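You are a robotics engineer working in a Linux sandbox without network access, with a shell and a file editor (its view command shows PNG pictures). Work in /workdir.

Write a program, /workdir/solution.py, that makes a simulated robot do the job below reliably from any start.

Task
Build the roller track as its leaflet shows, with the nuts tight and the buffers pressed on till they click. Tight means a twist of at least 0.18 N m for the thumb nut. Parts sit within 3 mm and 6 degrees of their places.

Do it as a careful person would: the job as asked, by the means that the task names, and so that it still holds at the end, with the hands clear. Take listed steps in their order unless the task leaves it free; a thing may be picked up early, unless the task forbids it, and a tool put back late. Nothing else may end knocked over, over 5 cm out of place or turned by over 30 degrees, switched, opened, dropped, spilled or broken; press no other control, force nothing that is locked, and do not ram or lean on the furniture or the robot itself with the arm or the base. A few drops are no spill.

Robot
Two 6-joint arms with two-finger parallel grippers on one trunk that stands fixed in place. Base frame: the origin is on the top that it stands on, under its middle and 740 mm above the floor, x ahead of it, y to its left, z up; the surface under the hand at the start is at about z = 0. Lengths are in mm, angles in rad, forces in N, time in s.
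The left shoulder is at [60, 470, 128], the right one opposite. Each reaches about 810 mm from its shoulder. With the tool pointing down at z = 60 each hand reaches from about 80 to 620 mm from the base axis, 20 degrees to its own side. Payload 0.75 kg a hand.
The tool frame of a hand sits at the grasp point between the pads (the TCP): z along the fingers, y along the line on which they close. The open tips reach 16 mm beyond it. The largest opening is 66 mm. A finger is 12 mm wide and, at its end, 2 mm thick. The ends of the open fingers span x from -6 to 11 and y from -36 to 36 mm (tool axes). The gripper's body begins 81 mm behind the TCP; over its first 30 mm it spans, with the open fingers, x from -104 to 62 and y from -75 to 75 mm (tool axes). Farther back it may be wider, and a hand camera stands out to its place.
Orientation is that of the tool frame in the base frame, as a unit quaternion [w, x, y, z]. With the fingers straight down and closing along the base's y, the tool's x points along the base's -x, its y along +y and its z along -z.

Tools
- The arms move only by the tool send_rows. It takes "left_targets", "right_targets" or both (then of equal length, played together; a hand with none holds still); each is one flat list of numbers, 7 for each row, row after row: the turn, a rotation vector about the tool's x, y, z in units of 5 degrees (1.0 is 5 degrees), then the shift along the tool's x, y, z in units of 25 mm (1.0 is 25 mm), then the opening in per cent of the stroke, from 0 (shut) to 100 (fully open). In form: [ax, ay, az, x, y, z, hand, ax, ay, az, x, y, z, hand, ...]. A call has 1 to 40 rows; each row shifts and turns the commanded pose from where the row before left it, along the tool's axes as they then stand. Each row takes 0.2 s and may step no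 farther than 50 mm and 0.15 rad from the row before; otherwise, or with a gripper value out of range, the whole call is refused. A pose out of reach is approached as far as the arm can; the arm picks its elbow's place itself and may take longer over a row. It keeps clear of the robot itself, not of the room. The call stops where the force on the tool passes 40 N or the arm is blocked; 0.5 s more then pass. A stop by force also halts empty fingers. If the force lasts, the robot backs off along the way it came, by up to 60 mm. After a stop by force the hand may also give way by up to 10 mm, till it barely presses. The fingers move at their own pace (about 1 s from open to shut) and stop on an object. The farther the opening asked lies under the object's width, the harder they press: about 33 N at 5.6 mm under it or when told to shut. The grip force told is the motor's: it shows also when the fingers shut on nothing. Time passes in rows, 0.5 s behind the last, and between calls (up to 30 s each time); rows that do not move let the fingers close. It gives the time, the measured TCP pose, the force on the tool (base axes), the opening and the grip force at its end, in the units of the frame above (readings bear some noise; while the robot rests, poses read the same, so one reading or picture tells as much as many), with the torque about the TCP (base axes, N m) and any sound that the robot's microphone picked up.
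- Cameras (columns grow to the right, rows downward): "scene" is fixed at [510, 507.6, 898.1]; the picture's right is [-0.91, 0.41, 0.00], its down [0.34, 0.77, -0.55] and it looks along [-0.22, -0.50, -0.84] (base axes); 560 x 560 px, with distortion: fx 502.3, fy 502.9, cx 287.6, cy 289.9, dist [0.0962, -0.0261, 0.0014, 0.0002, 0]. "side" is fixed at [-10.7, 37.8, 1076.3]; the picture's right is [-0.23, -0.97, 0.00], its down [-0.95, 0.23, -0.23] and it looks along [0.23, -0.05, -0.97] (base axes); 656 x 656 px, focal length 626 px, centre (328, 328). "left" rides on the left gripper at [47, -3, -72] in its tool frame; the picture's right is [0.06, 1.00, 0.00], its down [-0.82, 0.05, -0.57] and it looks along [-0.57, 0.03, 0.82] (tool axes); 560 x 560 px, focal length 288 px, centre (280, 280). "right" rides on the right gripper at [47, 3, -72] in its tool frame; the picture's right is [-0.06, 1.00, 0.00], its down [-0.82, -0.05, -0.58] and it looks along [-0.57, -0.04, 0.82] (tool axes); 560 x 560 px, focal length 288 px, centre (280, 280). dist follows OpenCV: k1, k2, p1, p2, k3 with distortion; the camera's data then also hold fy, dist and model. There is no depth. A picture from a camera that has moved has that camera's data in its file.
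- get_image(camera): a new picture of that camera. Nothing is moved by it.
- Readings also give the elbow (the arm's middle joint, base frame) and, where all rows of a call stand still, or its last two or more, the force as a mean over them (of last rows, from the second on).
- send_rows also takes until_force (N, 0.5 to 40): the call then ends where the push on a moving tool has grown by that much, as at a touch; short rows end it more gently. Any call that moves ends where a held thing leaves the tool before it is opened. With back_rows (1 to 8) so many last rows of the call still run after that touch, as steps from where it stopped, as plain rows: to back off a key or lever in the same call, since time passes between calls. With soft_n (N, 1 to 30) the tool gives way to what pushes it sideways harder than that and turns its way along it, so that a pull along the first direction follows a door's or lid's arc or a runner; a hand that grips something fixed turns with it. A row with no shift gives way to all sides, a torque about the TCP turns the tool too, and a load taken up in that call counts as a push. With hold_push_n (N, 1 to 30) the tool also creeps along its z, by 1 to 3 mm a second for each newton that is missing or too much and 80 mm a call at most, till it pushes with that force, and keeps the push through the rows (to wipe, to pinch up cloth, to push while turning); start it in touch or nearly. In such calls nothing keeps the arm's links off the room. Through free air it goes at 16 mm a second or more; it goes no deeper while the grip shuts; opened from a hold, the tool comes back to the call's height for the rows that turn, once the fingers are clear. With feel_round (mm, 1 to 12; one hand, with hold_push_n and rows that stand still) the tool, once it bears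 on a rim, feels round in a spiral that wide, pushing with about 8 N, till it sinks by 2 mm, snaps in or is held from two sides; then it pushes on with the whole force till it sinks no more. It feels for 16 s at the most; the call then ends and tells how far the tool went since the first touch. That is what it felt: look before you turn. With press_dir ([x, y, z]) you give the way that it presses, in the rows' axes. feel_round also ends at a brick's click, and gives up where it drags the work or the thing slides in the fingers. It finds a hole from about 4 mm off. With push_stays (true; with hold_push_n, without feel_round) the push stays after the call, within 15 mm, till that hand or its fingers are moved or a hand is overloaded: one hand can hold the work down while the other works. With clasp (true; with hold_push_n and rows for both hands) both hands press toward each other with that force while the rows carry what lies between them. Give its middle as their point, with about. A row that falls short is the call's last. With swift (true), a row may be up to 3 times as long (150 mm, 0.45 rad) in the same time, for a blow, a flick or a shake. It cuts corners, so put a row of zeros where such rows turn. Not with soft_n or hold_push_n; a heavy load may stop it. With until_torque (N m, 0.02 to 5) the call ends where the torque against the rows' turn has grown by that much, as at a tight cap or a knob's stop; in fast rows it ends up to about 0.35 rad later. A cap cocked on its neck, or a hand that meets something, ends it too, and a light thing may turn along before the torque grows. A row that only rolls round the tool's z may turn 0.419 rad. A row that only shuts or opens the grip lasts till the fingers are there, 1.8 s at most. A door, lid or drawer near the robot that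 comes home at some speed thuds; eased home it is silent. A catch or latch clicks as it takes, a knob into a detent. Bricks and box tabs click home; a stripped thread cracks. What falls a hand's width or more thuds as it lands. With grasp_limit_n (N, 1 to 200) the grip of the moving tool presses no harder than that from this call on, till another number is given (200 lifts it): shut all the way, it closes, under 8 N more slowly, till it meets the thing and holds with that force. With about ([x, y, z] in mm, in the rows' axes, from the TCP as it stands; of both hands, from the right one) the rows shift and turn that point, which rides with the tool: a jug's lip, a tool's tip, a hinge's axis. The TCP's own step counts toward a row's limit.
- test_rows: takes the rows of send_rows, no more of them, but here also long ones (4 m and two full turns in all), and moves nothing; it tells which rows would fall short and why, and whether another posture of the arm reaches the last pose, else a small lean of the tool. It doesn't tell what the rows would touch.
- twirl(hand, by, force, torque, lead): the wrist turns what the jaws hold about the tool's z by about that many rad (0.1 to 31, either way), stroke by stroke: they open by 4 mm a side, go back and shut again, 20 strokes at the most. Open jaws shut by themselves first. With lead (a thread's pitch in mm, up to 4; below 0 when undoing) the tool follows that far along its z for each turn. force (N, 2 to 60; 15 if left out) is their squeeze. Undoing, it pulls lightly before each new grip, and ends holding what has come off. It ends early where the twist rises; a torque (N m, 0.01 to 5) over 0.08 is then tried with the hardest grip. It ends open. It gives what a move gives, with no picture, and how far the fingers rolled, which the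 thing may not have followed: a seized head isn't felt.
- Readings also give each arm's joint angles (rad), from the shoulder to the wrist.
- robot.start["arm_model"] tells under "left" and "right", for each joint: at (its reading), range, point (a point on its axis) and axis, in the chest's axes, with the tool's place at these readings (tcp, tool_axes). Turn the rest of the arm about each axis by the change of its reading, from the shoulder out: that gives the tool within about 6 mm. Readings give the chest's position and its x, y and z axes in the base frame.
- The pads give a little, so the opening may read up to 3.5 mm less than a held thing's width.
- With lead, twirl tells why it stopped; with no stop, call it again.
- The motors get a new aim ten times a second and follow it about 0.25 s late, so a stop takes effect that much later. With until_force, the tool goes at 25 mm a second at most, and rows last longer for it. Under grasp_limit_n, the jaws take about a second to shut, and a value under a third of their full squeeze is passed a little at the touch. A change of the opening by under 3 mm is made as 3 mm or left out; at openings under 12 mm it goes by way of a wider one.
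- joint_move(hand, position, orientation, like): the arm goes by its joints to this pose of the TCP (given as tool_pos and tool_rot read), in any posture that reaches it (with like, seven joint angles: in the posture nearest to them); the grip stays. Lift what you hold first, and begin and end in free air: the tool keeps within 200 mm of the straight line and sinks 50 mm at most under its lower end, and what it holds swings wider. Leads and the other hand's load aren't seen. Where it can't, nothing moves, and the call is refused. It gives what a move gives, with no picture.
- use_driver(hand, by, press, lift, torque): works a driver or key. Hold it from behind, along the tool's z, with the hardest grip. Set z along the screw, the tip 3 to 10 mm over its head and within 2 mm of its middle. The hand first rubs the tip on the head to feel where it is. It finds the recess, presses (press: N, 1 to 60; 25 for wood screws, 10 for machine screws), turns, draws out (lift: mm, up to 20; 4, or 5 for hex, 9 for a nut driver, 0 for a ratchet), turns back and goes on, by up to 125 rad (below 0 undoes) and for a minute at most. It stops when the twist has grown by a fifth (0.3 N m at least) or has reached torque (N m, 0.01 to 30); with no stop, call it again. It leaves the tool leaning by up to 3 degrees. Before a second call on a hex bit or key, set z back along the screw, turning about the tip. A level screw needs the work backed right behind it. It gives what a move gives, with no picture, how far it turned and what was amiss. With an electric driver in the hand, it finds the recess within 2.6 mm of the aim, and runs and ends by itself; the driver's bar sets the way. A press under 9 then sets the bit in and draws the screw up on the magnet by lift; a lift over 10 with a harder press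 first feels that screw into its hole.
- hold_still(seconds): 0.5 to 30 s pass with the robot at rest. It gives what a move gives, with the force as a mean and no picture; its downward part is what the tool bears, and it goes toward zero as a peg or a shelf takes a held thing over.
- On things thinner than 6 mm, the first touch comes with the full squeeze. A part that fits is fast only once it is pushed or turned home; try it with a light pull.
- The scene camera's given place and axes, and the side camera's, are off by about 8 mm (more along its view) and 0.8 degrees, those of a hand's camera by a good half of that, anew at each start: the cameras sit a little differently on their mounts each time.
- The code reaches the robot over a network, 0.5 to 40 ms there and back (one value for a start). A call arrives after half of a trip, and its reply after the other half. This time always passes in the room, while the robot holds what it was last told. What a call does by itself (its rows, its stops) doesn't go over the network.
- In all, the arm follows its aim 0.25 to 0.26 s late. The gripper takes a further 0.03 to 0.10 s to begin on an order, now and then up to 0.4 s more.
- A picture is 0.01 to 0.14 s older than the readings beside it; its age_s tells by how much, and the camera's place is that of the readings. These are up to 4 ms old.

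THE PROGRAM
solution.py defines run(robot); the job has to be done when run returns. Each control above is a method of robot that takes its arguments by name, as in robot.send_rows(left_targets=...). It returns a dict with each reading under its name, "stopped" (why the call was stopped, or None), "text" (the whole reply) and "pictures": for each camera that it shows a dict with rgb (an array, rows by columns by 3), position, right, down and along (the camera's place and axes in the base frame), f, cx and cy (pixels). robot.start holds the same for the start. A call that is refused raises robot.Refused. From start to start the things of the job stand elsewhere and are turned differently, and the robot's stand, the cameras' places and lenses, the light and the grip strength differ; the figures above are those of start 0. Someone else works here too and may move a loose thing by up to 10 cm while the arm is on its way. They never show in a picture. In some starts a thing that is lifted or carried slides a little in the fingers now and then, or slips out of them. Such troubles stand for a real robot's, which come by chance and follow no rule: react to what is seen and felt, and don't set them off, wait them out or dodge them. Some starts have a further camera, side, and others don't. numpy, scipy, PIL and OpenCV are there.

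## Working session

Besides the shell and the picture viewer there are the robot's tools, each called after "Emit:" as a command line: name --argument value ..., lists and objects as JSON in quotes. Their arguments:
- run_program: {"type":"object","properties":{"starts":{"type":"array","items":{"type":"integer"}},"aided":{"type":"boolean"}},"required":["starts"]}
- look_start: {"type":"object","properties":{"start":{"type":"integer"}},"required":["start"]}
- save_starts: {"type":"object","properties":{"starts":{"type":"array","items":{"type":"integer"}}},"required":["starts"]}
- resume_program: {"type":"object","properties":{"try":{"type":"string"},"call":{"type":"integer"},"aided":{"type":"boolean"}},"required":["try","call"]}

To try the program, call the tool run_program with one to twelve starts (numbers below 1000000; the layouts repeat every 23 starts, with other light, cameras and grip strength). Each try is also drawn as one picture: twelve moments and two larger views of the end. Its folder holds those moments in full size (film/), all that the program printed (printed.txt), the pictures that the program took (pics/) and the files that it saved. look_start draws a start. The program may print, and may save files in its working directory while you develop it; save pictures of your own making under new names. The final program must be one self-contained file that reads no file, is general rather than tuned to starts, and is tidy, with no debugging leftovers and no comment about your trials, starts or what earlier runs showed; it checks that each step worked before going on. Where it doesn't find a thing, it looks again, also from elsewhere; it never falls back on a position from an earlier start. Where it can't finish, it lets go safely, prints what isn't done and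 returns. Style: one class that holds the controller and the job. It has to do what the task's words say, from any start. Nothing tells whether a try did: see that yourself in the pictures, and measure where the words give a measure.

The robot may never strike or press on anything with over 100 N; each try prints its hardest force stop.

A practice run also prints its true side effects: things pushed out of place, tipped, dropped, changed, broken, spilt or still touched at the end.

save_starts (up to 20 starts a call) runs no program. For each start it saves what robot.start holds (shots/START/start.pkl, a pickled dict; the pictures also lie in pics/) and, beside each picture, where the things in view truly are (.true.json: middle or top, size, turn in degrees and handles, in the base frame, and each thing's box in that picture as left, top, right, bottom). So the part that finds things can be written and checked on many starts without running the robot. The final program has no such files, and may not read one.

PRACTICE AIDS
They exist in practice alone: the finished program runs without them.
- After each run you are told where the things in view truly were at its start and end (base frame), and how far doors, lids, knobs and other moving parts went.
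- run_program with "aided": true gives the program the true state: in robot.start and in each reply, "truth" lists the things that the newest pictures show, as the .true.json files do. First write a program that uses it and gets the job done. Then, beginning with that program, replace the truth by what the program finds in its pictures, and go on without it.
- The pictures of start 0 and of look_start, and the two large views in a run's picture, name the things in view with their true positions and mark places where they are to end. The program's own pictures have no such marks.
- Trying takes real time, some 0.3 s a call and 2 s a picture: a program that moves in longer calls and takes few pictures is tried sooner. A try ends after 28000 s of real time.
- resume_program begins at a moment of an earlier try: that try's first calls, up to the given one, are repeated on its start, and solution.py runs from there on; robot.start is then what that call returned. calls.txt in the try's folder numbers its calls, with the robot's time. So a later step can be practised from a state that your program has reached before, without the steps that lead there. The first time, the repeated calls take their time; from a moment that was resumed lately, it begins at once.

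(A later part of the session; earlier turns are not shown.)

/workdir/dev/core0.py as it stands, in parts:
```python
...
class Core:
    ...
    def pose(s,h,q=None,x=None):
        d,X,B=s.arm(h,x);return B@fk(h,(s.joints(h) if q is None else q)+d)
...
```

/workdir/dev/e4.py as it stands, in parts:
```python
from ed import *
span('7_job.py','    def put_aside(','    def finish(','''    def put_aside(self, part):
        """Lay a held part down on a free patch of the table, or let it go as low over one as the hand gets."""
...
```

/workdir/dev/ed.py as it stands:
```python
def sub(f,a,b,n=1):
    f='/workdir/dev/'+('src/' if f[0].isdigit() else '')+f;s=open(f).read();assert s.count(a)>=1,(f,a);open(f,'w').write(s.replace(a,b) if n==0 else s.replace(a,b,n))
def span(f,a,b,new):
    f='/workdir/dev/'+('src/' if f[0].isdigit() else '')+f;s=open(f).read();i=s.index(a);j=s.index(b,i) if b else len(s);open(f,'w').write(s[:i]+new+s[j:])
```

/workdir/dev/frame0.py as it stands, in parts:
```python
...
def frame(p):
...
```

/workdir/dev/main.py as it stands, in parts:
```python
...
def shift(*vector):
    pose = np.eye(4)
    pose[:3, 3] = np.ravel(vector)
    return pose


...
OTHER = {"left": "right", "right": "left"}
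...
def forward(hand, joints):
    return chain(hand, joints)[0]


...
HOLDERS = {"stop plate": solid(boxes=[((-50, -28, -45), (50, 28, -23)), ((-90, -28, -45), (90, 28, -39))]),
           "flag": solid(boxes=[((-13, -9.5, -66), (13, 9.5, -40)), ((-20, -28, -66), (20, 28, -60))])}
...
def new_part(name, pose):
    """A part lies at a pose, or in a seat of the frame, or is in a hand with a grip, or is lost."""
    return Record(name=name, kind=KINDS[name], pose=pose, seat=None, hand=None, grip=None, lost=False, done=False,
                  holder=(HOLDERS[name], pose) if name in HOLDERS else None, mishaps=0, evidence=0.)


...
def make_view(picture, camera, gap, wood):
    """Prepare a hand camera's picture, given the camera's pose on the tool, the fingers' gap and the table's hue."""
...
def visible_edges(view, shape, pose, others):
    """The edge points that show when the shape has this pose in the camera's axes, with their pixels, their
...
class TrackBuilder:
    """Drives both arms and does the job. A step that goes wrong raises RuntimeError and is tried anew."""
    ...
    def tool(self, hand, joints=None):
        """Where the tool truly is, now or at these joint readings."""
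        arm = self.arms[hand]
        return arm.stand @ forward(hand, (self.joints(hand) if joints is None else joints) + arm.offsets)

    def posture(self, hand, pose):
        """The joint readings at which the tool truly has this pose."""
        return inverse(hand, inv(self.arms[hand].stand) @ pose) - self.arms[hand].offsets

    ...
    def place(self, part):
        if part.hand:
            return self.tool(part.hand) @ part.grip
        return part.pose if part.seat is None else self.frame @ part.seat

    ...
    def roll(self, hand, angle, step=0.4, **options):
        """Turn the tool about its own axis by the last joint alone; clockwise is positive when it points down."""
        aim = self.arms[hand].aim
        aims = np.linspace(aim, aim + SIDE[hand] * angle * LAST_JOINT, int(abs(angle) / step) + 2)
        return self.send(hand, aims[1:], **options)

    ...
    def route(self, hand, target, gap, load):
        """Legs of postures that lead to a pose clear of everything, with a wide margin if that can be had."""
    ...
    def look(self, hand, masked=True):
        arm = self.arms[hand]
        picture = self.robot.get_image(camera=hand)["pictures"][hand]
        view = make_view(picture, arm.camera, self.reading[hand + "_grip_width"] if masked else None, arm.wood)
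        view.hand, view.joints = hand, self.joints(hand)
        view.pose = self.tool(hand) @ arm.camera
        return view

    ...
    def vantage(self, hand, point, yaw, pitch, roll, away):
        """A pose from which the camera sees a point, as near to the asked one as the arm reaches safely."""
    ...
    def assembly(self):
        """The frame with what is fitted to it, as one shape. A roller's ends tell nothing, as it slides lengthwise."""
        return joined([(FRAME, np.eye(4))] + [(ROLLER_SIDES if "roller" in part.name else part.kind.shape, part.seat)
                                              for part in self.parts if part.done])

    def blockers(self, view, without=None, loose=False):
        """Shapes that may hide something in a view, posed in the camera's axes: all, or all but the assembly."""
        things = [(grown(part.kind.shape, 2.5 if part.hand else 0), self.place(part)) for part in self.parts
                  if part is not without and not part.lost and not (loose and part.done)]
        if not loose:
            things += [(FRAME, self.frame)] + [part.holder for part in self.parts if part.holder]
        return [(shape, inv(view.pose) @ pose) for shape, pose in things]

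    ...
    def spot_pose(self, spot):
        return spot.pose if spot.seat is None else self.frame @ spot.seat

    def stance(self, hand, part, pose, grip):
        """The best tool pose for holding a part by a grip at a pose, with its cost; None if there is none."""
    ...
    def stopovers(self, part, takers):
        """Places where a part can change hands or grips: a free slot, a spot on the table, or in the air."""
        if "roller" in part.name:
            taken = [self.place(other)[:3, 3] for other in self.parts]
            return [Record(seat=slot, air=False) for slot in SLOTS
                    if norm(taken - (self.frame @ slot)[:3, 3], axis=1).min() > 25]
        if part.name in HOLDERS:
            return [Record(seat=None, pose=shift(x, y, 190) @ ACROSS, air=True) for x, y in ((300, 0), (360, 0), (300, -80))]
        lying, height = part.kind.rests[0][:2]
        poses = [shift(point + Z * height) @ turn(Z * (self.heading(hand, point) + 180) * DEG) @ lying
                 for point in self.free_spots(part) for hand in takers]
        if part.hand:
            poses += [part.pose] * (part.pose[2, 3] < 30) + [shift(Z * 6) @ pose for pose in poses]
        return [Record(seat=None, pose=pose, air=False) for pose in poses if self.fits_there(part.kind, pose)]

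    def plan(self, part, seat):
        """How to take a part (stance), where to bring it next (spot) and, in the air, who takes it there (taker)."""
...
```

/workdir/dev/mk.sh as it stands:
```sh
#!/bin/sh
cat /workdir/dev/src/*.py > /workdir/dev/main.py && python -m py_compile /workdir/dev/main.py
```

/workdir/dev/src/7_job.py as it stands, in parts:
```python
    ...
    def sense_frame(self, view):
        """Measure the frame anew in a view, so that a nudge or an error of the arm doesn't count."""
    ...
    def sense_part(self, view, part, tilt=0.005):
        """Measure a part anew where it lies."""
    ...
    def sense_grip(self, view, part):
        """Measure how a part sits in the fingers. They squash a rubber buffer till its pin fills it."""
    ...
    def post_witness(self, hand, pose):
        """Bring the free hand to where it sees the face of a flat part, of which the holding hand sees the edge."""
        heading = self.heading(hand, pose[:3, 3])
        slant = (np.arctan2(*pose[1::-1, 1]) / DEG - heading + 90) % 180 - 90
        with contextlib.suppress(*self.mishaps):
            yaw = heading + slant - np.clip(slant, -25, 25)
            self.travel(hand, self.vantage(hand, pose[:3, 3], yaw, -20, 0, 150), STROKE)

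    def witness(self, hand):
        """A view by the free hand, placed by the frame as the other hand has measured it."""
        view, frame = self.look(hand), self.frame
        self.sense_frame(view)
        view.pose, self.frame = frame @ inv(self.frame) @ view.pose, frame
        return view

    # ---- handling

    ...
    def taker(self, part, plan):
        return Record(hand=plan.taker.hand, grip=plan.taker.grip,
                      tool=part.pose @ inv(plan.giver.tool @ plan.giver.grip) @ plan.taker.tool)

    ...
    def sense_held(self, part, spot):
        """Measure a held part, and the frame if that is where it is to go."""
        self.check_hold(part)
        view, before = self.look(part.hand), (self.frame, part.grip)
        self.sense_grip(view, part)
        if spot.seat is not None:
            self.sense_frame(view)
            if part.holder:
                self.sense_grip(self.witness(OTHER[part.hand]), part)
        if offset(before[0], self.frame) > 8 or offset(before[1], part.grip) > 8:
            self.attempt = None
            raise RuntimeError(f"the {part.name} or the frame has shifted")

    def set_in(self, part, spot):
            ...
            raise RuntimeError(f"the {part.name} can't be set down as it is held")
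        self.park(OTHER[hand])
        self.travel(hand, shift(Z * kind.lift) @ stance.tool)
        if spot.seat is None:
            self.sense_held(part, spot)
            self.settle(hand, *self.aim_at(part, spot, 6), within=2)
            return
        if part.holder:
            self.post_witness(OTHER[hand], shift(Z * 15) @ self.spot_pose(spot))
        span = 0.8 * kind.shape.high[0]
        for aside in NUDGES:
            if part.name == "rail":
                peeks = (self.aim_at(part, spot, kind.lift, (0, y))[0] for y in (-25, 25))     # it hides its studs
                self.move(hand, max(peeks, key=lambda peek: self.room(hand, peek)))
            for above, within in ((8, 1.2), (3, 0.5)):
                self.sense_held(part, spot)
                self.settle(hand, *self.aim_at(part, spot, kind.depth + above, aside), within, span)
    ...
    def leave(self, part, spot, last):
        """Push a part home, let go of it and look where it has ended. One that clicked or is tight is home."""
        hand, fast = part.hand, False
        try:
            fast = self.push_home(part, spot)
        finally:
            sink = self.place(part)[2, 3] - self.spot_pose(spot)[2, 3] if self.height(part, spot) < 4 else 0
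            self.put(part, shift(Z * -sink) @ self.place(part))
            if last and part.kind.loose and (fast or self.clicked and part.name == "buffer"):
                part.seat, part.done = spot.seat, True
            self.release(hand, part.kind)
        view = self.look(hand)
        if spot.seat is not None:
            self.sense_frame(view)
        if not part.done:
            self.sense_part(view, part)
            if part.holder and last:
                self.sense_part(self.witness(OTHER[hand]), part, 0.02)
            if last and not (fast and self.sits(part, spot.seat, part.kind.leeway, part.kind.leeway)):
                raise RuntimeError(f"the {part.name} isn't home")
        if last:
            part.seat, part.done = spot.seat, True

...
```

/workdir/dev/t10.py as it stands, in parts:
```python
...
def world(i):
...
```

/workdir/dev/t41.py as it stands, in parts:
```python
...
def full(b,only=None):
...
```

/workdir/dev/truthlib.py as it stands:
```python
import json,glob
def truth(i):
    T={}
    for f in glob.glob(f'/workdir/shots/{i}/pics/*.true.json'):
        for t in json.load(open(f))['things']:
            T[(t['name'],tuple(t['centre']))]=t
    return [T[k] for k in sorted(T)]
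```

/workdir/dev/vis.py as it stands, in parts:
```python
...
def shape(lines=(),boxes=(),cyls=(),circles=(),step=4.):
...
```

View /tmp/a.png

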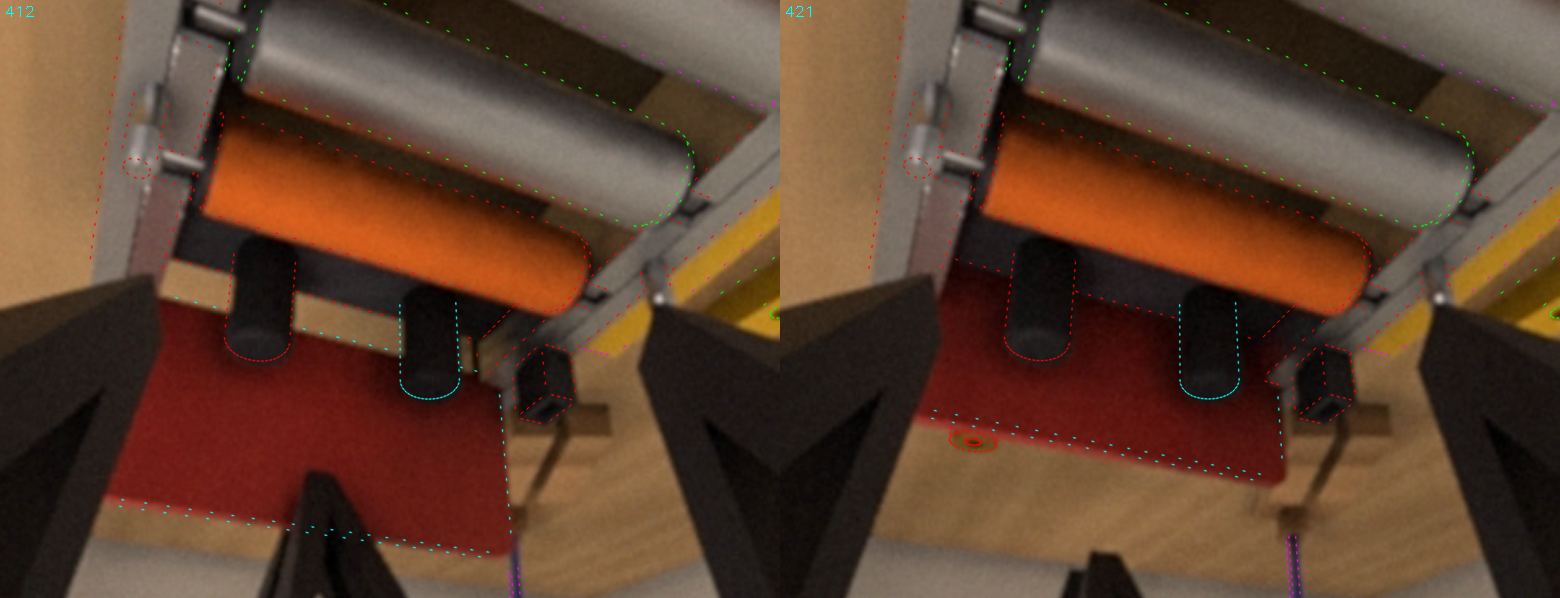

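```bash
cd /workdir/dev; export OMP_NUM_THREADS=1; cat > e5.py <<'E'
from ed import *
sub('7_job.py','self.vantage(hand, pose[:3, 3], yaw, -20, 0, 150)','self.vantage(hand, pose[:3, 3] + 75 * Z, yaw, -28, 0, 140)')
sub('7_job.py','self.post_witness(OTHER[hand], shift(Z * 15) @ self.spot_pose(spot))','self.post_witness(OTHER[hand], self.spot_pose(spot))')
sub('7_job.py','''        view = self.look(hand)
        if spot.seat is not None:
            self.sense_frame(view)
        if not part.done:
            self.sense_part(view, part)
            if part.holder and last:
                self.sense_part(self.witness(OTHER[hand]), part, 0.02)
''','''        witnessed = part.holder and last
        view = self.look(OTHER[hand] if witnessed else hand)
        if spot.seat is not None:
            self.sense_frame(view)
        if not part.done:
            self.sense_part(view, part, 0.02 if witnessed else 0.005)
''')
E
python e5.py; sh mk.sh; cat t41.py | head -40
```

```text
from t10 import *
def full(b,only=None):
    t0=time.time();out=[];first={p.name:p.pose for p in b.parts}
    for name,seats in STEPS.items():
        for seat in sorted(seats,key=lambda s:(b.frame@s)[1,3]):
            if any(p.done and np.allclose(p.seat,seat) for p in b.parts): continue
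            c=[p for p in b.parts if p.name==name and not p.done]
            if not c: c=[new_part(name,first[name])];b.parts+=c
            p=min(c,key=lambda p:norm((b.place(p)-b.frame@seat)[:,3]));txt='';p.lost=False
            for k in range(3 if not only or name in only else 0):
                try: pl=b.plan(p,seat)
                except RuntimeError as e:
                    ch={(h,k):g for h in SIDE for k,(g,_) in enumerate(grips(name))};txt+=f'NONE(s{len(b.stances(p,b.place(p),ch))},e{len(b.stances(p,b.frame@seat,ch))})@{b.place(p)[:2,3].round()}>{(b.frame@seat)[:2,3].round()}';break
                txt+=f'{pl.stance.hand[0]}{pl.cost:.1f}'+('^' if pl.spot.air else '')
                if pl.spot.air: p.hand=pl.taker.hand;p.grip=pl.taker.grip
                else: p.hand=None;p.seat=pl.spot.seat;p.pose=b.spot_pose(pl.spot)
                if pl.spot.seat is seat: break
            p.hand=None;p.seat=seat;p.done=True
            if txt: out.append(name[:2]+':'+txt)
    print(' '.join(out),round(time.time()-t0),flush=True)
if __name__=='__main__':
    for a in sys.argv[1:]:
        if a.isdigit():
            for flip in (0,1):
                b=world(int(a));print(a,end=' ')
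                for p in b.parts:
                    if p.name=='buffer' and flip: p.pose=p.pose@END_OVER
                full(b,['buffer'])
        else:
            n=min(int(f[:-4]) for f in os.listdir(f'../runs/{a}/ck'));b=load_ck(a,n);b.robot=Proxy(Fake());b.fixtures['walls']=walls(-638,740),np.eye(4);print(a,b.fixtures['leaflet'][1][:3,3].round(),end=' ');full(b)
```

```bash
cd /workdir/dev; export OMP_NUM_THREADS=1; cat t10.py | head -30; cat > t52.py <<'E'
from t10 import *
def setj(b,h,j):
    T=forward(h,j);b.reading={**b.reading,h+'_joint angles':np.insert(j,2,0).tolist(),h+'_tool_pos':T[:3,3].tolist(),h+'_tool_rot':np.roll(Rotation.from_matrix(T[:3,:3]).as_quat(),1).tolist()}
for a in sys.argv[1:]:
    b=world(int(a));out=''
    for name,seats in STEPS.items():
        for seat in seats:
            c=[p for p in b.parts if p.name==name and not p.done]
            if not c: c=[new_part(name,np.eye(4))];b.parts+=c
            p=c[0]
            if name in HOLDERS:
                for k in range(3):
                    pl=b.plan(p,seat)
                    if pl.spot.air: p.hand=pl.taker.hand;p.grip=pl.taker.grip
                    else: break
                h=pl.stance.hand;p.hand=h;p.grip=pl.stance.grip;b.arms[h].load=p;o=OTHER[h]
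                st=b.stance(h,p,b.frame@seat,p.grip);setj(b,h,b.posture(h,shift(Z*p.kind.lift)@st.tool));setj(b,o,np.r_[.15,RAISED,0])
                def travel(hand,T,gap=None): b.route(hand,T,66,None);setj(b,hand,b.posture(hand,T))
                b.travel=travel;TrackBuilder.post_witness(b,o,b.frame@seat)
                v=make_view(dict(rgb=np.full((560,560,3),99,np.uint8),f=288,cx=280,cy=280),b.arms[o].camera,66,None);v.pose=b.tool(o)@b.arms[o].camera
                c=(inv(b.frame@seat)@v.pose)[:3,3];n=[]
                for up in (p.kind.depth+8,0):
                    e=visible_edges(v,p.kind.shape,inv(v.pose)@shift(Z*up)@b.frame@seat,b.blockers(v,p));n.append((len(e.points),int((e.points[:,0]>p.kind.shape.high[0]-.1).sum()),int((e.points[:,0]<-p.kind.shape.high[0]+.1).sum())))
                f=len(visible_edges(v,b.assembly(),inv(v.pose)@b.frame,[]).points)
                out+=f' | {name[:4]} {h[0]} d{norm(c):.0f} off{np.arccos(abs(c[1])/norm(c))/DEG:.0f} {n} f{f}'
                b.arms[h].load=None
            p.hand=None;p.seat=seat;p.done=True
    print(a,out,flush=True)
E
(python t52.py $(seq 0 11) > /tmp/o1 2>&1 & python t52.py $(seq 12 22) > /tmp/o2 2>&1; wait); cat /tmp/o1 /tmp/o2
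```

```text
from harness import *
from truthlib import truth
WALL=dict(zip(range(23),[-605,-670,-640,-700,-650,-640,-690,-640,-630,-630,-588,-615,-565,-625,-680,-750,-615,-790,-560,-660,-660,-670,-655]))
class Fake:
    class Refused(Exception): pass
    def __init__(s): s.start=pickle.load(open('/workdir/shots/1/start.pkl','rb'))
def world(i):
    b=Dev(Proxy(Fake()));del b.fixtures['unseen'];b.fixtures['walls']=walls(-638,740),np.eye(4)
    for t in truth(i):
        c=np.array(t['centre'],float);yaw=t.get('yaw',t.get('turn',0))*DEG;n=t['name']
        if n=='track frame': b.frame=shift(c[0],c[1],0)@turn(Z*yaw);continue
        n={'guide rail':'rail','route flag':'flag','rubber buffer':'buffer'}.get(n,n)
        P=shift(c)@turn(Z*(yaw+(90*DEG if 'roller' in n or n=='buffer' else 0)))@KINDS[n].rests[0][0]
        b.parts.append(new_part(n,P))
    R=[p.pose for p in b.parts if 'roller' in p.name];b.fixtures['tray']=TRAY,shift(*np.mean(R,0)[:2,3],0)@facing(upright(R[0]))
    rails=[p.pose for p in b.parts if p.name=='rail'];xm=max(apply(r,[[136,0,0],[-136,0,0]])[:,0].max() for r in rails)
    b.fixtures['leaflet']=LEAFLET,shift(max(xm+36,510),-60,0)@LEAFLET_LEAN
    return b
if __name__=='__main__':
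  for i in map(int,sys.argv[1:]):
    b=world(i);t0=time.time();out=[];first={p.name:p.pose for p in b.parts}
    for name,seats in STEPS.items():
        seats=sorted(seats,key=lambda s:(b.frame@s)[1,3])
        for seat in seats:
            c=[p for p in b.parts if p.name==name and not p.done]
            if not c: c=[new_part(name,first[name])];b.parts+=c
            p=min(c,key=lambda p:p.pose[0,3]);txt=''
            for k in range(3):
                try: pl=b.plan(p,seat)
                except RuntimeError as e:
0  | stop r d284 off43 [(84, 12, 19), (62, 7, 15)] f396 | flag r d281 off46 [(97, 9, 18), (86, 9, 18)] f359
1  | stop r d284 off38 [(72, 12, 7), (54, 7, 7)] f367 | flag r d273 off41 [(97, 9, 18), (86, 9, 18)] f309
2  | stop r d284 off40 [(73, 12, 8), (54, 7, 7)] f380 | flag r d279 off43 [(97, 9, 18), (86, 9, 18)] f342
3  | stop r d284 off42 [(82, 12, 18), (62, 7, 15)] f396 | flag r d272 off41 [(97, 9, 18), (86, 9, 18)] f323
4  | stop r d284 off41 [(81, 12, 17), (62, 7, 15)] f388 | flag r d280 off46 [(97, 9, 18), (86, 9, 18)] f357
5  | stop r d280 off70 [(96, 12, 24), (77, 7, 14)] f582 | flag r d291 off50 [(97, 18, 9), (86, 18, 9)] f674
6  | stop r d284 off42 [(82, 12, 18), (62, 7, 15)] f397 | flag r d272 off41 [(97, 9, 18), (86, 9, 18)] f323
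7  | stop r d284 off41 [(73, 12, 9), (54, 7, 7)] f390 | flag r d263 off37 [(97, 9, 18), (86, 9, 18)] f296
8  | stop r d284 off41 [(73, 12, 9), (54, 7, 7)] f390 | flag r d263 off37 [(97, 9, 18), (86, 9, 18)] f296
9  | stop r d284 off38 [(72, 12, 6), (54, 7, 7)] f363 | flag r d291 off52 [(88, 0, 18), (80, 4, 18)] f430
10  | stop r d284 off41 [(73, 12, 9), (54, 7, 7)] f389 | flag r d280 off46 [(97, 9, 18), (86, 9, 18)] f356
11  | stop l d310 off41 [(68, 4, 12), (49, 4, 7)] f449 | flag r d487 off57 [(0, 0, 0), (0, 0, 0)] f0
12  | stop l d311 off42 [(68, 4, 12), (52, 5, 7)] f460 | flag r d286 off56 [(97, 18, 9), (86, 18, 9)] f685
13  | stop r d284 off41 [(73, 12, 9), (54, 7, 7)] f390 | flag r d299 off44 [(97, 9, 18), (86, 9, 18)] f424
14  | stop r d284 off44 [(85, 12, 19), (61, 7, 14)] f404 | flag r d264 off41 [(97, 9, 18), (86, 9, 18)] f300
15  | stop r d284 off38 [(73, 12, 7), (54, 7, 7)] f365 | flag r d310 off52 [(42, 0, 5), (58, 5, 14)] f440
16  | stop r d284 off42 [(82, 12, 18), (62, 7, 15)] f397 | flag r d272 off41 [(97, 9, 18), (86, 9, 18)] f323
17  | stop r d284 off40 [(73, 12, 9), (54, 7, 7)] f385 | flag r d280 off40 [(97, 9, 18), (86, 9, 18)] f334
18  | stop r d284 off41 [(73, 12, 9), (54, 7, 7)] f385 | flag r d264 off41 [(97, 9, 18), (86, 9, 18)] f300
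19  | stop r d284 off42 [(82, 12, 18), (62, 7, 15)] f396 | flag r d280 off46 [(97, 9, 18), (86, 9, 18)] f359
20  | stop r d284 off40 [(72, 12, 8), (54, 7, 7)] f380 | flag r d262 off37 [(97, 9, 18), (86, 9, 18)] f294
21  | stop r d284 off41 [(73, 12, 9), (54, 7, 7)] f385 | flag r d264 off41 [(97, 9, 18), (86, 9, 18)] f300
22  | stop r d284 off42 [(82, 12, 18), (62, 7, 15)] f396 | flag r d255 off36 [(97, 9, 18), (86, 9, 18)] f263
```

```bash
cd /workdir/dev; export OMP_NUM_THREADS=1; cat > e6.py <<'E'
from ed import *
span('7_job.py','    def witness(','    # ---- handling','''    def witnesses(self, hand, part):
        """Whether a hand's camera is near a flat part and before its face."""
        eye = (inv(self.place(part)) @ self.tool(hand) @ self.arms[hand].camera)[:3, 3]
        return part.name in HOLDERS and norm(eye) < min(340, 3 * abs(eye[1]))

    def sense_face(self, part):
        """Measure a grip with the free hand's camera, against the frame as the holding hand has seen it."""
        view, frame = self.look(OTHER[part.hand]), self.frame
        self.sense_frame(view)
        view.pose, self.frame = frame @ inv(self.frame) @ view.pose, frame
        self.sense_grip(view, part)

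''')
sub('7_job.py','''            if part.holder:
                self.sense_grip(self.witness(OTHER[part.hand]), part)''','''            if self.witnesses(OTHER[part.hand], part):
                self.sense_face(part)''')
sub('7_job.py','witnessed = part.holder and last','witnessed = last and self.witnesses(OTHER[hand], part)')
sub('7_job.py','        if part.holder:\n            self.post','        if part.name in HOLDERS:\n            self.post')
sub('7_job.py','            if part.holder:\n                self.post','            if part.name in HOLDERS:\n                self.post')
E
python e6.py; sh mk.sh; echo '[]' > resume.json; python -c "import harness"; python t52.py 11 15; python -m pyflakes main.py 2>&1 | head
```

```text
11  | stop l d310 off41 [(68, 4, 12), (49, 4, 7)] f449 | flag r d487 off57 [(0, 0, 0), (0, 0, 0)] f0
15  | stop r d284 off38 [(73, 12, 7), (54, 7, 7)] f365 | flag r d310 off52 [(42, 0, 5), (58, 5, 14)] f440
python3.13: No module named pyflakes
```

Emit:
run_program --starts '[72,80,84,79,86,70,78,74,81,85]' --aided true

```text
start 72: the program ran to its end; ended at 1521 s after 1011 calls; force stops 0; side effects: none; picture: runs/026_start72/film.png
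truly, at the start (base frame, mm): track frame middle [292.0, -59.0, 38.0], turned -91.0 degrees; steel roller middle [245.0, 291.0, 22.0], turned -17.0 degrees; steel roller middle [329.0, 266.0, 22.0], turned -17.0 degrees; brake roller middle [203.0, 304.0, 22.0], turned -17.0 degrees; steel roller middle [413.0, 240.0, 22.0], turned -17.0 degrees; steel roller middle [287.0, 279.0, 22.0], turned -17.0 degrees; brake roller middle [371.0, 253.0, 22.0], turned -17.0 degrees; guide rail middle [414.0, -77.0, 9.0], turned -88.0 degrees; guide rail middle [480.0, -64.0, 9.0], turned -95.0 degrees; stop plate middle [469.0, -330.0, 45.0], turned -69.0 degrees; route flag middle [508.0, -430.0, 66.0], turned -69.0 degrees; rubber buffer middle [250.0, -463.0, 11.0], turned -42.0 degrees; thumb nut middle [372.0, -289.0, 9.0], turned -89.0 degrees; thumb nut middle [266.0, -382.0, 9.0], turned -165.0 degrees; rubber buffer middle [122.0, -136.0, 11.0], turned 20.0 degrees; thumb nut middle [164.0, -63.0, 9.0], turned 132.0 degrees
truly, at the end (base frame, mm): track frame middle [292.0, -59.0, 38.0], turned -91.0 degrees; steel roller middle [294.0, 84.0, 43.0], turned 90.0 degrees; steel roller middle [292.0, -54.0, 43.0], turned 89.0 degrees; brake roller middle [293.0, -8.0, 43.0], turned -91.0 degrees; steel roller middle [292.0, -100.0, 43.0], turned 89.0 degrees; steel roller middle [293.0, 38.0, 43.0], turned -91.0 degrees; brake roller middle [291.0, -146.0, 43.0], turned 89.0 degrees; guide rail middle [370.0, -32.0, 59.0], turned -91.0 degrees; guide rail middle [213.0, -31.0, 59.0], turned -91.0 degrees; stop plate middle [291.0, -214.0, 55.0], turned 179.0 degrees; route flag middle [369.0, -188.0, 110.0], turned 89.0 degrees; rubber buffer middle [322.0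, -191.0, 52.0], turned -91.0 degrees; thumb nut middle [369.0, -124.0, 77.0], turned -75.0 degrees; thumb nut middle [215.0, 62.0, 77.0], turned -126.0 degrees; rubber buffer middle [258.0, -190.0, 52.0], turned 143.0 degrees; thumb nut middle [213.0, -122.0, 77.0], turned -169.0 degrees
trying again: the buffer isn't where it was

start 80: the program ran to its end; ended at 1468 s after 982 calls; force stops 0; side effects: none; picture: runs/026_start80/film.png
truly, at the start (base frame, mm): track frame middle [160.0, -45.0, 38.0], turned 90.0 degrees; steel roller middle [259.0, 258.0, 22.0], turned 19.0 degrees; steel roller middle [342.0, 286.0, 22.0], turned 19.0 degrees; brake roller middle [217.0, 244.0, 22.0], turned 19.0 degrees; steel roller middle [426.0, 314.0, 22.0], turned 19.0 degrees; steel roller middle [300.0, 272.0, 22.0], turned 19.0 degrees; brake roller middle [384.0, 300.0, 22.0], turned 19.0 degrees; guide rail middle [418.0, -59.0, 9.0], turned -89.0 degrees; guide rail middle [461.0, -44.0, 9.0], turned -91.0 degrees; stop plate middle [435.0, -332.0, 45.0], turned -86.0 degrees; route flag middle [443.0, -439.0, 66.0], turned -86.0 degrees; rubber buffer middle [516.0, -271.0, 11.0], turned -51.0 degrees; thumb nut middle [317.0, -342.0, 9.0], turned 31.0 degrees; thumb nut middle [255.0, -421.0, 9.0], turned -59.0 degrees; rubber buffer middle [491.0, -521.0, 11.0], turned 56.0 degrees; thumb nut middle [621.0, -255.0, 9.0], turned -116.0 degrees
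truly, at the end (base frame, mm): track frame middle [160.0, -45.0, 38.0], turned 90.0 degrees; steel roller middle [160.0, -189.0, 43.0], turned -90.0 degrees; steel roller middle [160.0, -51.0, 43.0], turned -90.0 degrees; brake roller middle [161.0, -97.0, 43.0], turned -90.0 degrees; steel roller middle [160.0, -5.0, 43.0], turned -90.0 degrees; steel roller middle [161.0, -143.0, 43.0], turned -90.0 degrees; brake roller middle [160.0, 41.0, 43.0], turned 90.0 degrees; guide rail middle [238.0, -73.0, 59.0], turned 91.0 degrees; guide rail middle [82.0, -75.0, 59.0], turned 91.0 degrees; stop plate middle [159.0, 109.0, 55.0], turned 0.0 degrees; route flag middle [80.0, 82.0, 110.0], turned -90.0 degrees; rubber buffer middle [191.0, 86.0, 52.0], turned 113.0 degrees; thumb nut middle [83.0, -167.0, 77.0], turned 99.0 degrees; thumb nut middle [238.0, 19.0, 77.0], turned 17.0 degrees; rubber buffer middle [127.0, 86.0, 52.0], turned -60.0 degrees; thumb nut middle [82.0, 17.0, 77.0], turned 151.0 degrees

start 84: the program ran to its end; ended at 1554 s after 1055 calls; force stops 0; side effects: none; picture: runs/026_start84/film.png
truly, at the start (base frame, mm): track frame middle [187.0, -130.0, 38.0], turned -81.0 degrees; steel roller middle [186.0, 196.0, 22.0], turned -9.0 degrees; steel roller middle [272.0, 182.0, 22.0], turned -9.0 degrees; brake roller middle [142.0, 203.0, 22.0], turned -9.0 degrees; steel roller middle [359.0, 168.0, 22.0], turned -9.0 degrees; steel roller middle [229.0, 189.0, 22.0], turned -9.0 degrees; brake roller middle [316.0, 175.0, 22.0], turned -9.0 degrees; guide rail middle [408.0, -123.0, 9.0], turned 80.0 degrees; guide rail middle [475.0, -170.0, 9.0], turned -90.0 degrees; stop plate middle [364.0, -468.0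, 45.0], turned -89.0 degrees; route flag middle [366.0, -575.0, 66.0], turned -89.0 degrees; rubber buffer middle [182.0, -569.0, 11.0], turned -93.0 degrees; thumb nut middle [207.0, -400.0, 9.0], turned -144.0 degrees; thumb nut middle [547.0, -398.0, 9.0], turned -158.0 degrees; rubber buffer middle [448.0, -490.0, 11.0], turned -99.0 degrees; thumb nut middle [433.0, -385.0, 9.0], turned -138.0 degrees
truly, at the end (base frame, mm): track frame middle [188.0, -130.0, 38.0], turned -81.0 degrees; steel roller middle [172.0, -34.0, 43.0], turned -81.0 degrees; steel roller middle [193.0, -170.0, 43.0], turned -81.0 degrees; brake roller middle [179.0, -80.0, 43.0], turned -81.0 degrees; steel roller middle [166.0, 12.0, 43.0], turned -81.0 degrees; steel roller middle [185.0, -125.0, 44.0], turned -81.0 degrees; brake roller middle [201.0, -216.0, 43.0], turned -81.0 degrees; guide rail middle [107.0, -114.0, 59.0], turned 99.0 degrees; guide rail middle [260.0, -90.0, 59.0], turned 99.0 degrees; stop plate middle [211.0, -283.0, 55.0], turned -171.0 degrees; route flag middle [286.0, -244.0, 110.0], turned 99.0 degrees; rubber buffer middle [177.0, -265.0, 52.0], turned -73.0 degrees; thumb nut middle [275.0, -181.0, 77.0], turned 23.0 degrees; thumb nut middle [246.0, 1.0, 77.0], turned 60.0 degrees; rubber buffer middle [240.0, -255.0, 52.0], turned -64.0 degrees; thumb nut middle [92.0, -24.0, 77.0], turned -54.0 degrees
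trying again: the flag isn't where it was

start 79: the program ran to its end; ended at 1297 s after 871 calls; force stops 0; side effects: none; picture: runs/026_start79/film.png
truly, at the start (base frame, mm): track frame middle [261.0, 46.0, 38.0], turned -88.0 degrees; steel roller middle [253.0, 347.0, 22.0], turned -6.0 degrees; steel roller middle [340.0, 338.0, 22.0], turned -6.0 degrees; brake roller middle [209.0, 352.0, 22.0], turned -6.0 degrees; steel roller middle [428.0, 330.0, 22.0], turned -6.0 degrees; steel roller middle [296.0, 343.0, 22.0], turned -6.0 degrees; brake roller middle [384.0, 334.0, 22.0], turned -6.0 degrees; guide rail middle [393.0, 82.0, 9.0], turned -89.0 degrees; guide rail middle [480.0, 11.0, 9.0], turned -83.0 degrees; stop plate middle [446.0, -215.0, 45.0], turned -74.0 degrees; route flag middle [475.0, -318.0, 66.0], turned -74.0 degrees; rubber buffer middle [460.0, -381.0, 11.0], turned 12.0 degrees; thumb nut middle [523.0, -416.0, 9.0], turned 14.0 degrees; thumb nut middle [81.0, 15.0, 9.0], turned -106.0 degrees; rubber buffer middle [163.0, -244.0, 11.0], turned 69.0 degrees; thumb nut middle [284.0, -272.0, 9.0], turned 122.0 degrees
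truly, at the end (base frame, mm): track frame middle [261.0, 46.0, 38.0], turned -88.0 degrees; steel roller middle [262.0, 52.0, 43.0], turned 92.0 degrees; steel roller middle [258.0, 143.0, 43.0], turned 92.0 degrees; brake roller middle [261.0, 98.0, 43.0], turned 92.0 degrees; steel roller middle [256.0, 190.0, 43.0], turned 92.0 degrees; steel roller middle [261.0, 5.0, 43.0], turned -88.0 degrees; brake roller middle [263.0, -40.0, 43.0], turned -88.0 degrees; guide rail middle [182.0, 72.0, 59.0], turned 92.0 degrees; guide rail middle [338.0, 77.0, 59.0], turned -88.0 degrees; stop plate middle [265.0, -108.0, 55.0], turned 2.0 degrees; route flag middle [474.0, -318.0, 66.0], turned -74.0 degrees; rubber buffer middle [297.0, -84.0, 52.0], turned -154.0 degrees; thumb nut middle [523.0, -416.0, 9.0], turned 14.0 degrees; thumb nut middle [185.0, -20.0, 77.0], turned 44.0 degrees; rubber buffer middle [233.0, -86.0, 52.0], turned -57.0 degrees; thumb nut middle [186.0, 177.0, 80.0], turned 31.0 degrees
trying again: the fingers slid off the nut
trying again: the thumb nut isn't where it was
trying again: the thumb nut isn't where it was
giving up: the thumb nut can't be found
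not done: 2 x thumb nut
not done: 1 x flag

start 86: the program ran to its end; ended at 748 s after 461 calls; force stops 1, the hardest at 48 N; side effects: track buffer0 is still touched; picture: runs/026_start86/film.png
truly, at the start (base frame, mm): track frame middle [269.0, -123.0, 38.0], turned -89.0 degrees; steel roller middle [219.0, 228.0, 22.0], turned -7.0 degrees; steel roller middle [306.0, 217.0, 22.0], turned -7.0 degrees; brake roller middle [175.0, 233.0, 22.0], turned -7.0 degrees; steel roller middle [394.0, 206.0, 22.0], turned -7.0 degrees; steel roller middle [263.0, 222.0, 22.0], turned -7.0 degrees; brake roller middle [350.0, 211.0, 22.0], turned -7.0 degrees; guide rail middle [420.0, -191.0, 9.0], turned -85.0 degrees; guide rail middle [479.0, -148.0, 9.0], turned -92.0 degrees; stop plate middle [355.0, -445.0, 45.0], turned -78.0 degrees; route flag middle [377.0, -550.0, 66.0], turned -78.0 degrees; rubber buffer middle [571.0, -520.0, 11.0], turned -92.0 degrees; thumb nut middle [91.0, -59.0, 9.0], turned 29.0 degrees; thumb nut middle [222.0, -343.0, 9.0], turned -91.0 degrees; rubber buffer middle [254.0, -483.0, 11.0], turned -129.0 degrees; thumb nut middle [259.0, -537.0, 9.0], turned -71.0 degrees
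truly, at the end (base frame, mm): track frame middle [269.0, -123.0, 38.0], turned -89.0 degrees; steel roller middle [269.0, -25.0, 43.0], turned -89.0 degrees; steel roller middle [268.0, -163.0, 43.0], turned -89.0 degrees; brake roller middle [270.0, -72.0, 44.0], turned -89.0 degrees; steel roller middle [267.0, 20.0, 44.0], turned -89.0 degrees; steel roller middle [269.0, -118.0, 43.0], turned -89.0 degrees; brake roller middle [270.0, -210.0, 43.0], turned 91.0 degrees; guide rail middle [420.0, -191.0, 9.0], turned -85.0 degrees; guide rail middle [479.0, -148.0, 9.0], turned -92.0 degrees; stop plate middle [355.0, -445.0, 45.0], turned -78.0 degrees; route flag middle [377.0, -550.0, 66.0], turned -78.0 degrees; rubber buffer middle [303.0, -254.0, 67.0], turned -98.0 degrees; thumb nut middle [91.0, -59.0, 9.0], turned 29.0 degrees; thumb nut middle [222.0, -343.0, 9.0], turned -91.0 degrees; rubber buffer middle [238.0, -255.0, 52.0], turned -22.0 degrees; thumb nut middle [259.0, -537.0, 9.0], turned -71.0 degrees
trying again: the right arm was stopped: stopped in row 2 (right hand): the force on the tool passed its limit at 48 N (the readings are from after the stop); the commanded pose is now the measured one
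failed

start 70: the program ran to its end; ended at 1343 s after 919 calls; force stops 0; side effects: none; picture: runs/026_start70/film.png
truly, at the start (base frame, mm): track frame middle [189.0, -99.0, 38.0], turned -83.0 degrees; steel roller middle [229.0, 248.0, 22.0], turned 20.0 degrees; steel roller middle [311.0, 278.0, 22.0], turned 20.0 degrees; brake roller middle [187.0, 232.0, 22.0], turned 20.0 degrees; steel roller middle [394.0, 308.0, 22.0], turned 20.0 degrees; steel roller middle [270.0, 263.0, 22.0], turned 20.0 degrees; brake roller middle [353.0, 293.0, 22.0], turned 20.0 degrees; guide rail middle [421.0, -63.0, 9.0], turned -90.0 degrees; guide rail middle [491.0, -40.0, 9.0], turned -86.0 degrees; stop plate middle [399.0, -333.0, 45.0], turned -97.0 degrees; route flag middle [386.0, -439.0, 66.0], turned -97.0 degrees; rubber buffer middle [365.0, -146.0, 11.0], turned 29.0 degrees; thumb nut middle [238.0, -417.0, 9.0], turned -23.0 degrees; thumb nut middle [256.0, -488.0, 9.0], turned -133.0 degrees; rubber buffer middle [483.0, -266.0, 11.0], turned -36.0 degrees; thumb nut middle [141.0, -323.0, 9.0], turned -80.0 degrees
truly, at the end (base frame, mm): track frame middle [189.0, -99.0, 38.0], turned -84.0 degrees; steel roller middle [194.0, -140.0, 43.0], turned -84.0 degrees; steel roller middle [178.0, -2.0, 43.0], turned -84.0 degrees; brake roller middle [199.0, -185.0, 43.0], turned -84.0 degrees; steel roller middle [172.0, 43.0, 43.0], turned 96.0 degrees; steel roller middle [189.0, -93.0, 43.0], turned -84.0 degrees; brake roller middle [184.0, -48.0, 43.0], turned -84.0 degrees; guide rail middle [109.0, -79.0, 59.0], turned 96.0 degrees; guide rail middle [264.0, -62.0, 59.0], turned -84.0 degrees; stop plate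 middle [207.0, -253.0, 55.0], turned -173.0 degrees; route flag middle [282.0, -217.0, 110.0], turned -83.0 degrees; rubber buffer middle [172.0, -233.0, 52.0], turned -37.0 degrees; thumb nut middle [119.0, -171.0, 77.0], turned 45.0 degrees; thumb nut middle [98.0, 12.0, 77.0], turned -28.0 degrees; rubber buffer middle [236.0, -226.0, 52.0], turned -85.0 degrees; thumb nut middle [274.0, -154.0, 77.0], turned -67.0 degrees

start 78: the program ran to its end; ended at 1499 s after 1018 calls; force stops 0; side effects: none; picture: runs/026_start78/film.png
truly, at the start (base frame, mm): track frame middle [201.0, -43.0, 38.0], turned -73.0 degrees; steel roller middle [336.0, 291.0, 22.0], turned 1.0 degrees; steel roller middle [424.0, 293.0, 22.0], turned 1.0 degrees; brake roller middle [292.0, 290.0, 22.0], turned 1.0 degrees; steel roller middle [512.0, 295.0, 22.0], turned 1.0 degrees; steel roller middle [380.0, 292.0, 22.0], turned 1.0 degrees; brake roller middle [468.0, 294.0, 22.0], turned 1.0 degrees; guide rail middle [371.0, -43.0, 9.0], turned -92.0 degrees; guide rail middle [452.0, -94.0, 9.0], turned -92.0 degrees; stop plate middle [362.0, -330.0, 45.0], turned -112.0 degrees; route flag middle [321.0, -429.0, 66.0], turned -112.0 degrees; rubber buffer middle [456.0, -346.0, 11.0], turned -70.0 degrees; thumb nut middle [609.0, -324.0, 9.0], turned 94.0 degrees; thumb nut middle [180.0, -340.0, 9.0], turned 103.0 degrees; rubber buffer middle [73.0, -323.0, 11.0], turned 26.0 degrees; thumb nut middle [214.0, -279.0, 9.0], turned -2.0 degrees
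truly, at the end (base frame, mm): track frame middle [197.0, -46.0, 38.0], turned -71.0 degrees; steel roller middle [211.0, -84.0, 43.0], turned 109.0 degrees; steel roller middle [167.0, 48.0, 43.0], turned -71.0 degrees; brake roller middle [226.0, -127.0, 43.0], turned -71.0 degrees; steel roller middle [153.0, 91.0, 43.0], turned 109.0 degrees; steel roller middle [197.0, -40.0, 43.0], turned 109.0 degrees; brake roller middle [182.0, 3.0, 43.0], turned -71.0 degrees; guide rail middle [114.0, -44.0, 59.0], turned -71.0 degrees; guide rail middle [262.0, 6.0, 59.0], turned -71.0 degrees; stop plate middle [248.0, -192.0, 55.0], turned -161.0 degrees; route flag middle [313.0, -141.0, 110.0], turned 109.0 degrees; rubber buffer middle [270.0, -160.0, 52.0], turned -73.0 degrees; thumb nut middle [85.0, 43.0, 77.0], turned -14.0 degrees; thumb nut middle [292.0, -81.0, 77.0], turned 164.0 degrees; rubber buffer middle [209.0, -180.0, 52.0], turned -12.0 degrees; thumb nut middle [144.0, -131.0, 77.0], turned 26.0 degrees
trying again: the nut or the frame has shifted
trying again: the flag isn't where it was
trying again: the flag isn't where it was
trying again: the flag isn't where it was
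trying again: the flag isn't where it was
trying again: the flag isn't where it was

start 74: the program ran to its end; ended at 1449 s after 953 calls; force stops 0; side effects: none; picture: runs/026_start74/film.png
truly, at the start (base frame, mm): track frame middle [207.0, -32.0, 38.0], turned 114.0 degrees; steel roller middle [312.0, 288.0, 22.0], turned 18.0 degrees; steel roller middle [396.0, 315.0, 22.0], turned 18.0 degrees; brake roller middle [270.0, 275.0, 22.0], turned 18.0 degrees; steel roller middle [479.0, 341.0, 22.0], turned 18.0 degrees; steel roller middle [354.0, 301.0, 22.0], turned 18.0 degrees; brake roller middle [437.0, 328.0, 22.0], turned 18.0 degrees; guide rail middle [405.0, 1.0, 9.0], turned -94.0 degrees; guide rail middle [462.0, 16.0, 9.0], turned -88.0 degrees; stop plate middle [432.0, -263.0, 45.0], turned -94.0 degrees; route flag middle [424.0, -369.0, 66.0], turned -94.0 degrees; rubber buffer middle [350.0, -365.0, 11.0], turned 57.0 degrees; thumb nut middle [225.0, -343.0, 9.0], turned -153.0 degrees; thumb nut middle [150.0, -366.0, 9.0], turned 21.0 degrees; rubber buffer middle [213.0, -285.0, 11.0], turned 44.0 degrees; thumb nut middle [517.0, -452.0, 9.0], turned -127.0 degrees
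truly, at the end (base frame, mm): track frame middle [208.0, -32.0, 38.0], turned 114.0 degrees; steel roller middle [267.0, -163.0, 43.0], turned 114.0 degrees; steel roller middle [210.0, -37.0, 43.0], turned 114.0 degrees; brake roller middle [230.0, -79.0, 43.0], turned 114.0 degrees; steel roller middle [191.0, 5.0, 43.0], turned -66.0 degrees; steel roller middle [248.0, -121.0, 43.0], turned 114.0 degrees; brake roller middle [173.0, 47.0, 43.0], turned -66.0 degrees; guide rail middle [148.0, -90.0, 59.0], turned 114.0 degrees; guide rail middle [291.0, -26.0, 59.0], turned -66.0 degrees; stop plate middle [146.0, 109.0, 55.0], turned -156.0 degrees; route flag middle [82.0, 52.0, 110.0], turned 115.0 degrees; rubber buffer middle [183.0, 101.0, 52.0], turned -56.0 degrees; thumb nut middle [186.0, -174.0, 77.0], turned -79.0 degrees; thumb nut middle [328.0, -110.0, 77.0], turned 67.0 degrees; rubber buffer middle [125.0, 75.0, 52.0], turned 16.0 degrees; thumb nut middle [111.0, -6.0, 77.0], turned -143.0 degrees
trying again: the fingers slid off the nut

start 81: the program ran to its end; ended at 285 s after 187 calls; force stops 0; side effects: none; picture: runs/026_start81/film.png
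truly, at the start (base frame, mm): track frame middle [240.0, -26.0, 38.0], turned 87.0 degrees; steel roller middle [293.0, 283.0, 22.0], turned -11.0 degrees; steel roller middle [380.0, 267.0, 22.0], turned -11.0 degrees; brake roller middle [250.0, 291.0, 22.0], turned -11.0 degrees; steel roller middle [466.0, 250.0, 22.0], turned -11.0 degrees; steel roller middle [336.0, 275.0, 22.0], turned -11.0 degrees; brake roller middle [423.0, 258.0, 22.0], turned -11.0 degrees; guide rail middle [378.0, -43.0, 9.0], turned -84.0 degrees; guide rail middle [441.0, -64.0, 9.0], turned -91.0 degrees; stop plate middle [420.0, -302.0, 45.0], turned -93.0 degrees; route flag middle [415.0, -409.0, 66.0], turned -93.0 degrees; rubber buffer middle [96.0, -333.0, 11.0], turned -138.0 degrees; thumb nut middle [314.0, -474.0, 9.0], turned -160.0 degrees; thumb nut middle [332.0, -429.0, 9.0], turned 178.0 degrees; rubber buffer middle [228.0, -321.0, 11.0], turned -35.0 degrees; thumb nut middle [251.0, -425.0, 9.0], turned 137.0 degrees
truly, at the end (base frame, mm): track frame middle [240.0, -26.0, 38.0], turned 87.0 degrees; steel roller middle [231.0, -169.0, 44.0], turned -93.0 degrees; steel roller middle [234.0, -124.0, 44.0], turned -93.0 degrees; brake roller middle [250.0, 291.0, 22.0], turned -11.0 degrees; steel roller middle [240.0, -31.0, 43.0], turned 86.0 degrees; steel roller middle [336.0, 275.0, 22.0], turned -11.0 degrees; brake roller middle [423.0, 258.0, 22.0], turned -11.0 degrees; guide rail middle [378.0, -43.0, 9.0], turned -84.0 degrees; guide rail middle [441.0, -64.0, 9.0], turned -91.0 degrees; stop plate middle [420.0, -302.0, 45.0], turned -93.0 degrees; route flag middle [415.0, -409.0, 66.0], turned -93.0 degrees; rubber buffer middle [96.0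, -333.0, 11.0], turned -138.0 degrees; thumb nut middle [314.0, -474.0, 9.0], turned -160.0 degrees; thumb nut middle [332.0, -429.0, 9.0], turned 178.0 degrees; rubber buffer middle [228.0, -321.0, 11.0], turned -35.0 degrees; thumb nut middle [251.0, -425.0, 9.0], turned 137.0 degrees
trying again: the steel roller lies differently than planned for
trying again: no way to bring the steel roller to its place
trying again: no way to bring the steel roller to its place
trying again: no way to bring the steel roller to its place
trying again: no way to bring the steel roller to its place
trying again: no way to bring the steel roller to its place
trying again: no way to bring the steel roller to its place
trying again: no way to bring the steel roller to its place
trying again: no way to bring the steel roller to its place
trying again: no way to bring the steel roller to its place
trying again: no way to bring the steel roller to its place
trying again: no way to bring the steel roller to its place
trying again: no way to bring the steel roller to its place
trying again: no way to bring the steel roller to its place
trying again: no way to bring the steel roller to its place
trying again: no way to bring the steel roller to its place
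giving up: a steel roller couldn't be fitted
not done: 1 x steel roller
not done: 2 x brake roller
not done: 2 x buffer
not done: 1 x stop plate
not done: 2 x rail
not done: 4 x thumb nut
not done: 1 x flag

start 85: the program ran to its end; ended at 1424 s after 959 calls; force stops 0; side effects: none; picture: runs/026_start85/film.png
truly, at the start (base frame, mm): track frame middle [260.0, -78.0, 38.0], turned -94.0 degrees; steel roller middle [229.0, 213.0, 22.0], turned 19.0 degrees; steel roller middle [312.0, 241.0, 22.0], turned 19.0 degrees; brake roller middle [188.0, 198.0, 22.0], turned 19.0 degrees; steel roller middle [396.0, 270.0, 22.0], turned 19.0 degrees; steel roller middle [271.0, 227.0, 22.0], turned 19.0 degrees; brake roller middle [354.0, 255.0, 22.0], turned 19.0 degrees; guide rail middle [405.0, -59.0, 9.0], turned -91.0 degrees; guide rail middle [450.0, -150.0, 9.0], turned -92.0 degrees; stop plate middle [422.0, -390.0, 45.0], turned -92.0 degrees; route flag middle [418.0, -497.0, 66.0], turned -92.0 degrees; rubber buffer middle [34.0, -165.0, 11.0], turned 172.0 degrees; thumb nut middle [268.0, -399.0, 9.0], turned 152.0 degrees; thumb nut middle [537.0, -414.0, 9.0], turned 106.0 degrees; rubber buffer middle [195.0, -481.0, 11.0], turned 153.0 degrees; thumb nut middle [342.0, -547.0, 9.0], turned 40.0 degrees
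truly, at the end (base frame, mm): track frame middle [260.0, -78.0, 38.0], turned -94.0 degrees; steel roller middle [257.0, -118.0, 43.0], turned -94.0 degrees; steel roller middle [267.0, 20.0, 43.0], turned -94.0 degrees; brake roller middle [255.0, -164.0, 43.0], turned 86.0 degrees; steel roller middle [271.0, 65.0, 43.0], turned 86.0 degrees; steel roller middle [260.0, -73.0, 43.0], turned -94.0 degrees; brake roller middle [264.0, -26.0, 43.0], turned -94.0 degrees; guide rail middle [340.0, -55.0, 59.0], turned 86.0 degrees; guide rail middle [184.0, -44.0, 59.0], turned 86.0 degrees; stop plate middle [250.0, -232.0, 55.0], turned 176.0 degrees; route flag middle [331.0, -210.0, 110.0], turned 86.0 degrees; rubber buffer middle [283.0, -211.0, 52.0], turned -179.0 degrees; thumb nut middle [334.0, -146.0, 77.0], turned -170.0 degrees; thumb nut middle [347.0, 37.0, 77.0], turned -72.0 degrees; rubber buffer middle [219.0, -207.0, 52.0], turned -89.0 degrees; thumb nut middle [191.0, 48.0, 77.0], turned 148.0 degrees
trying again: the buffer isn't where it was
```

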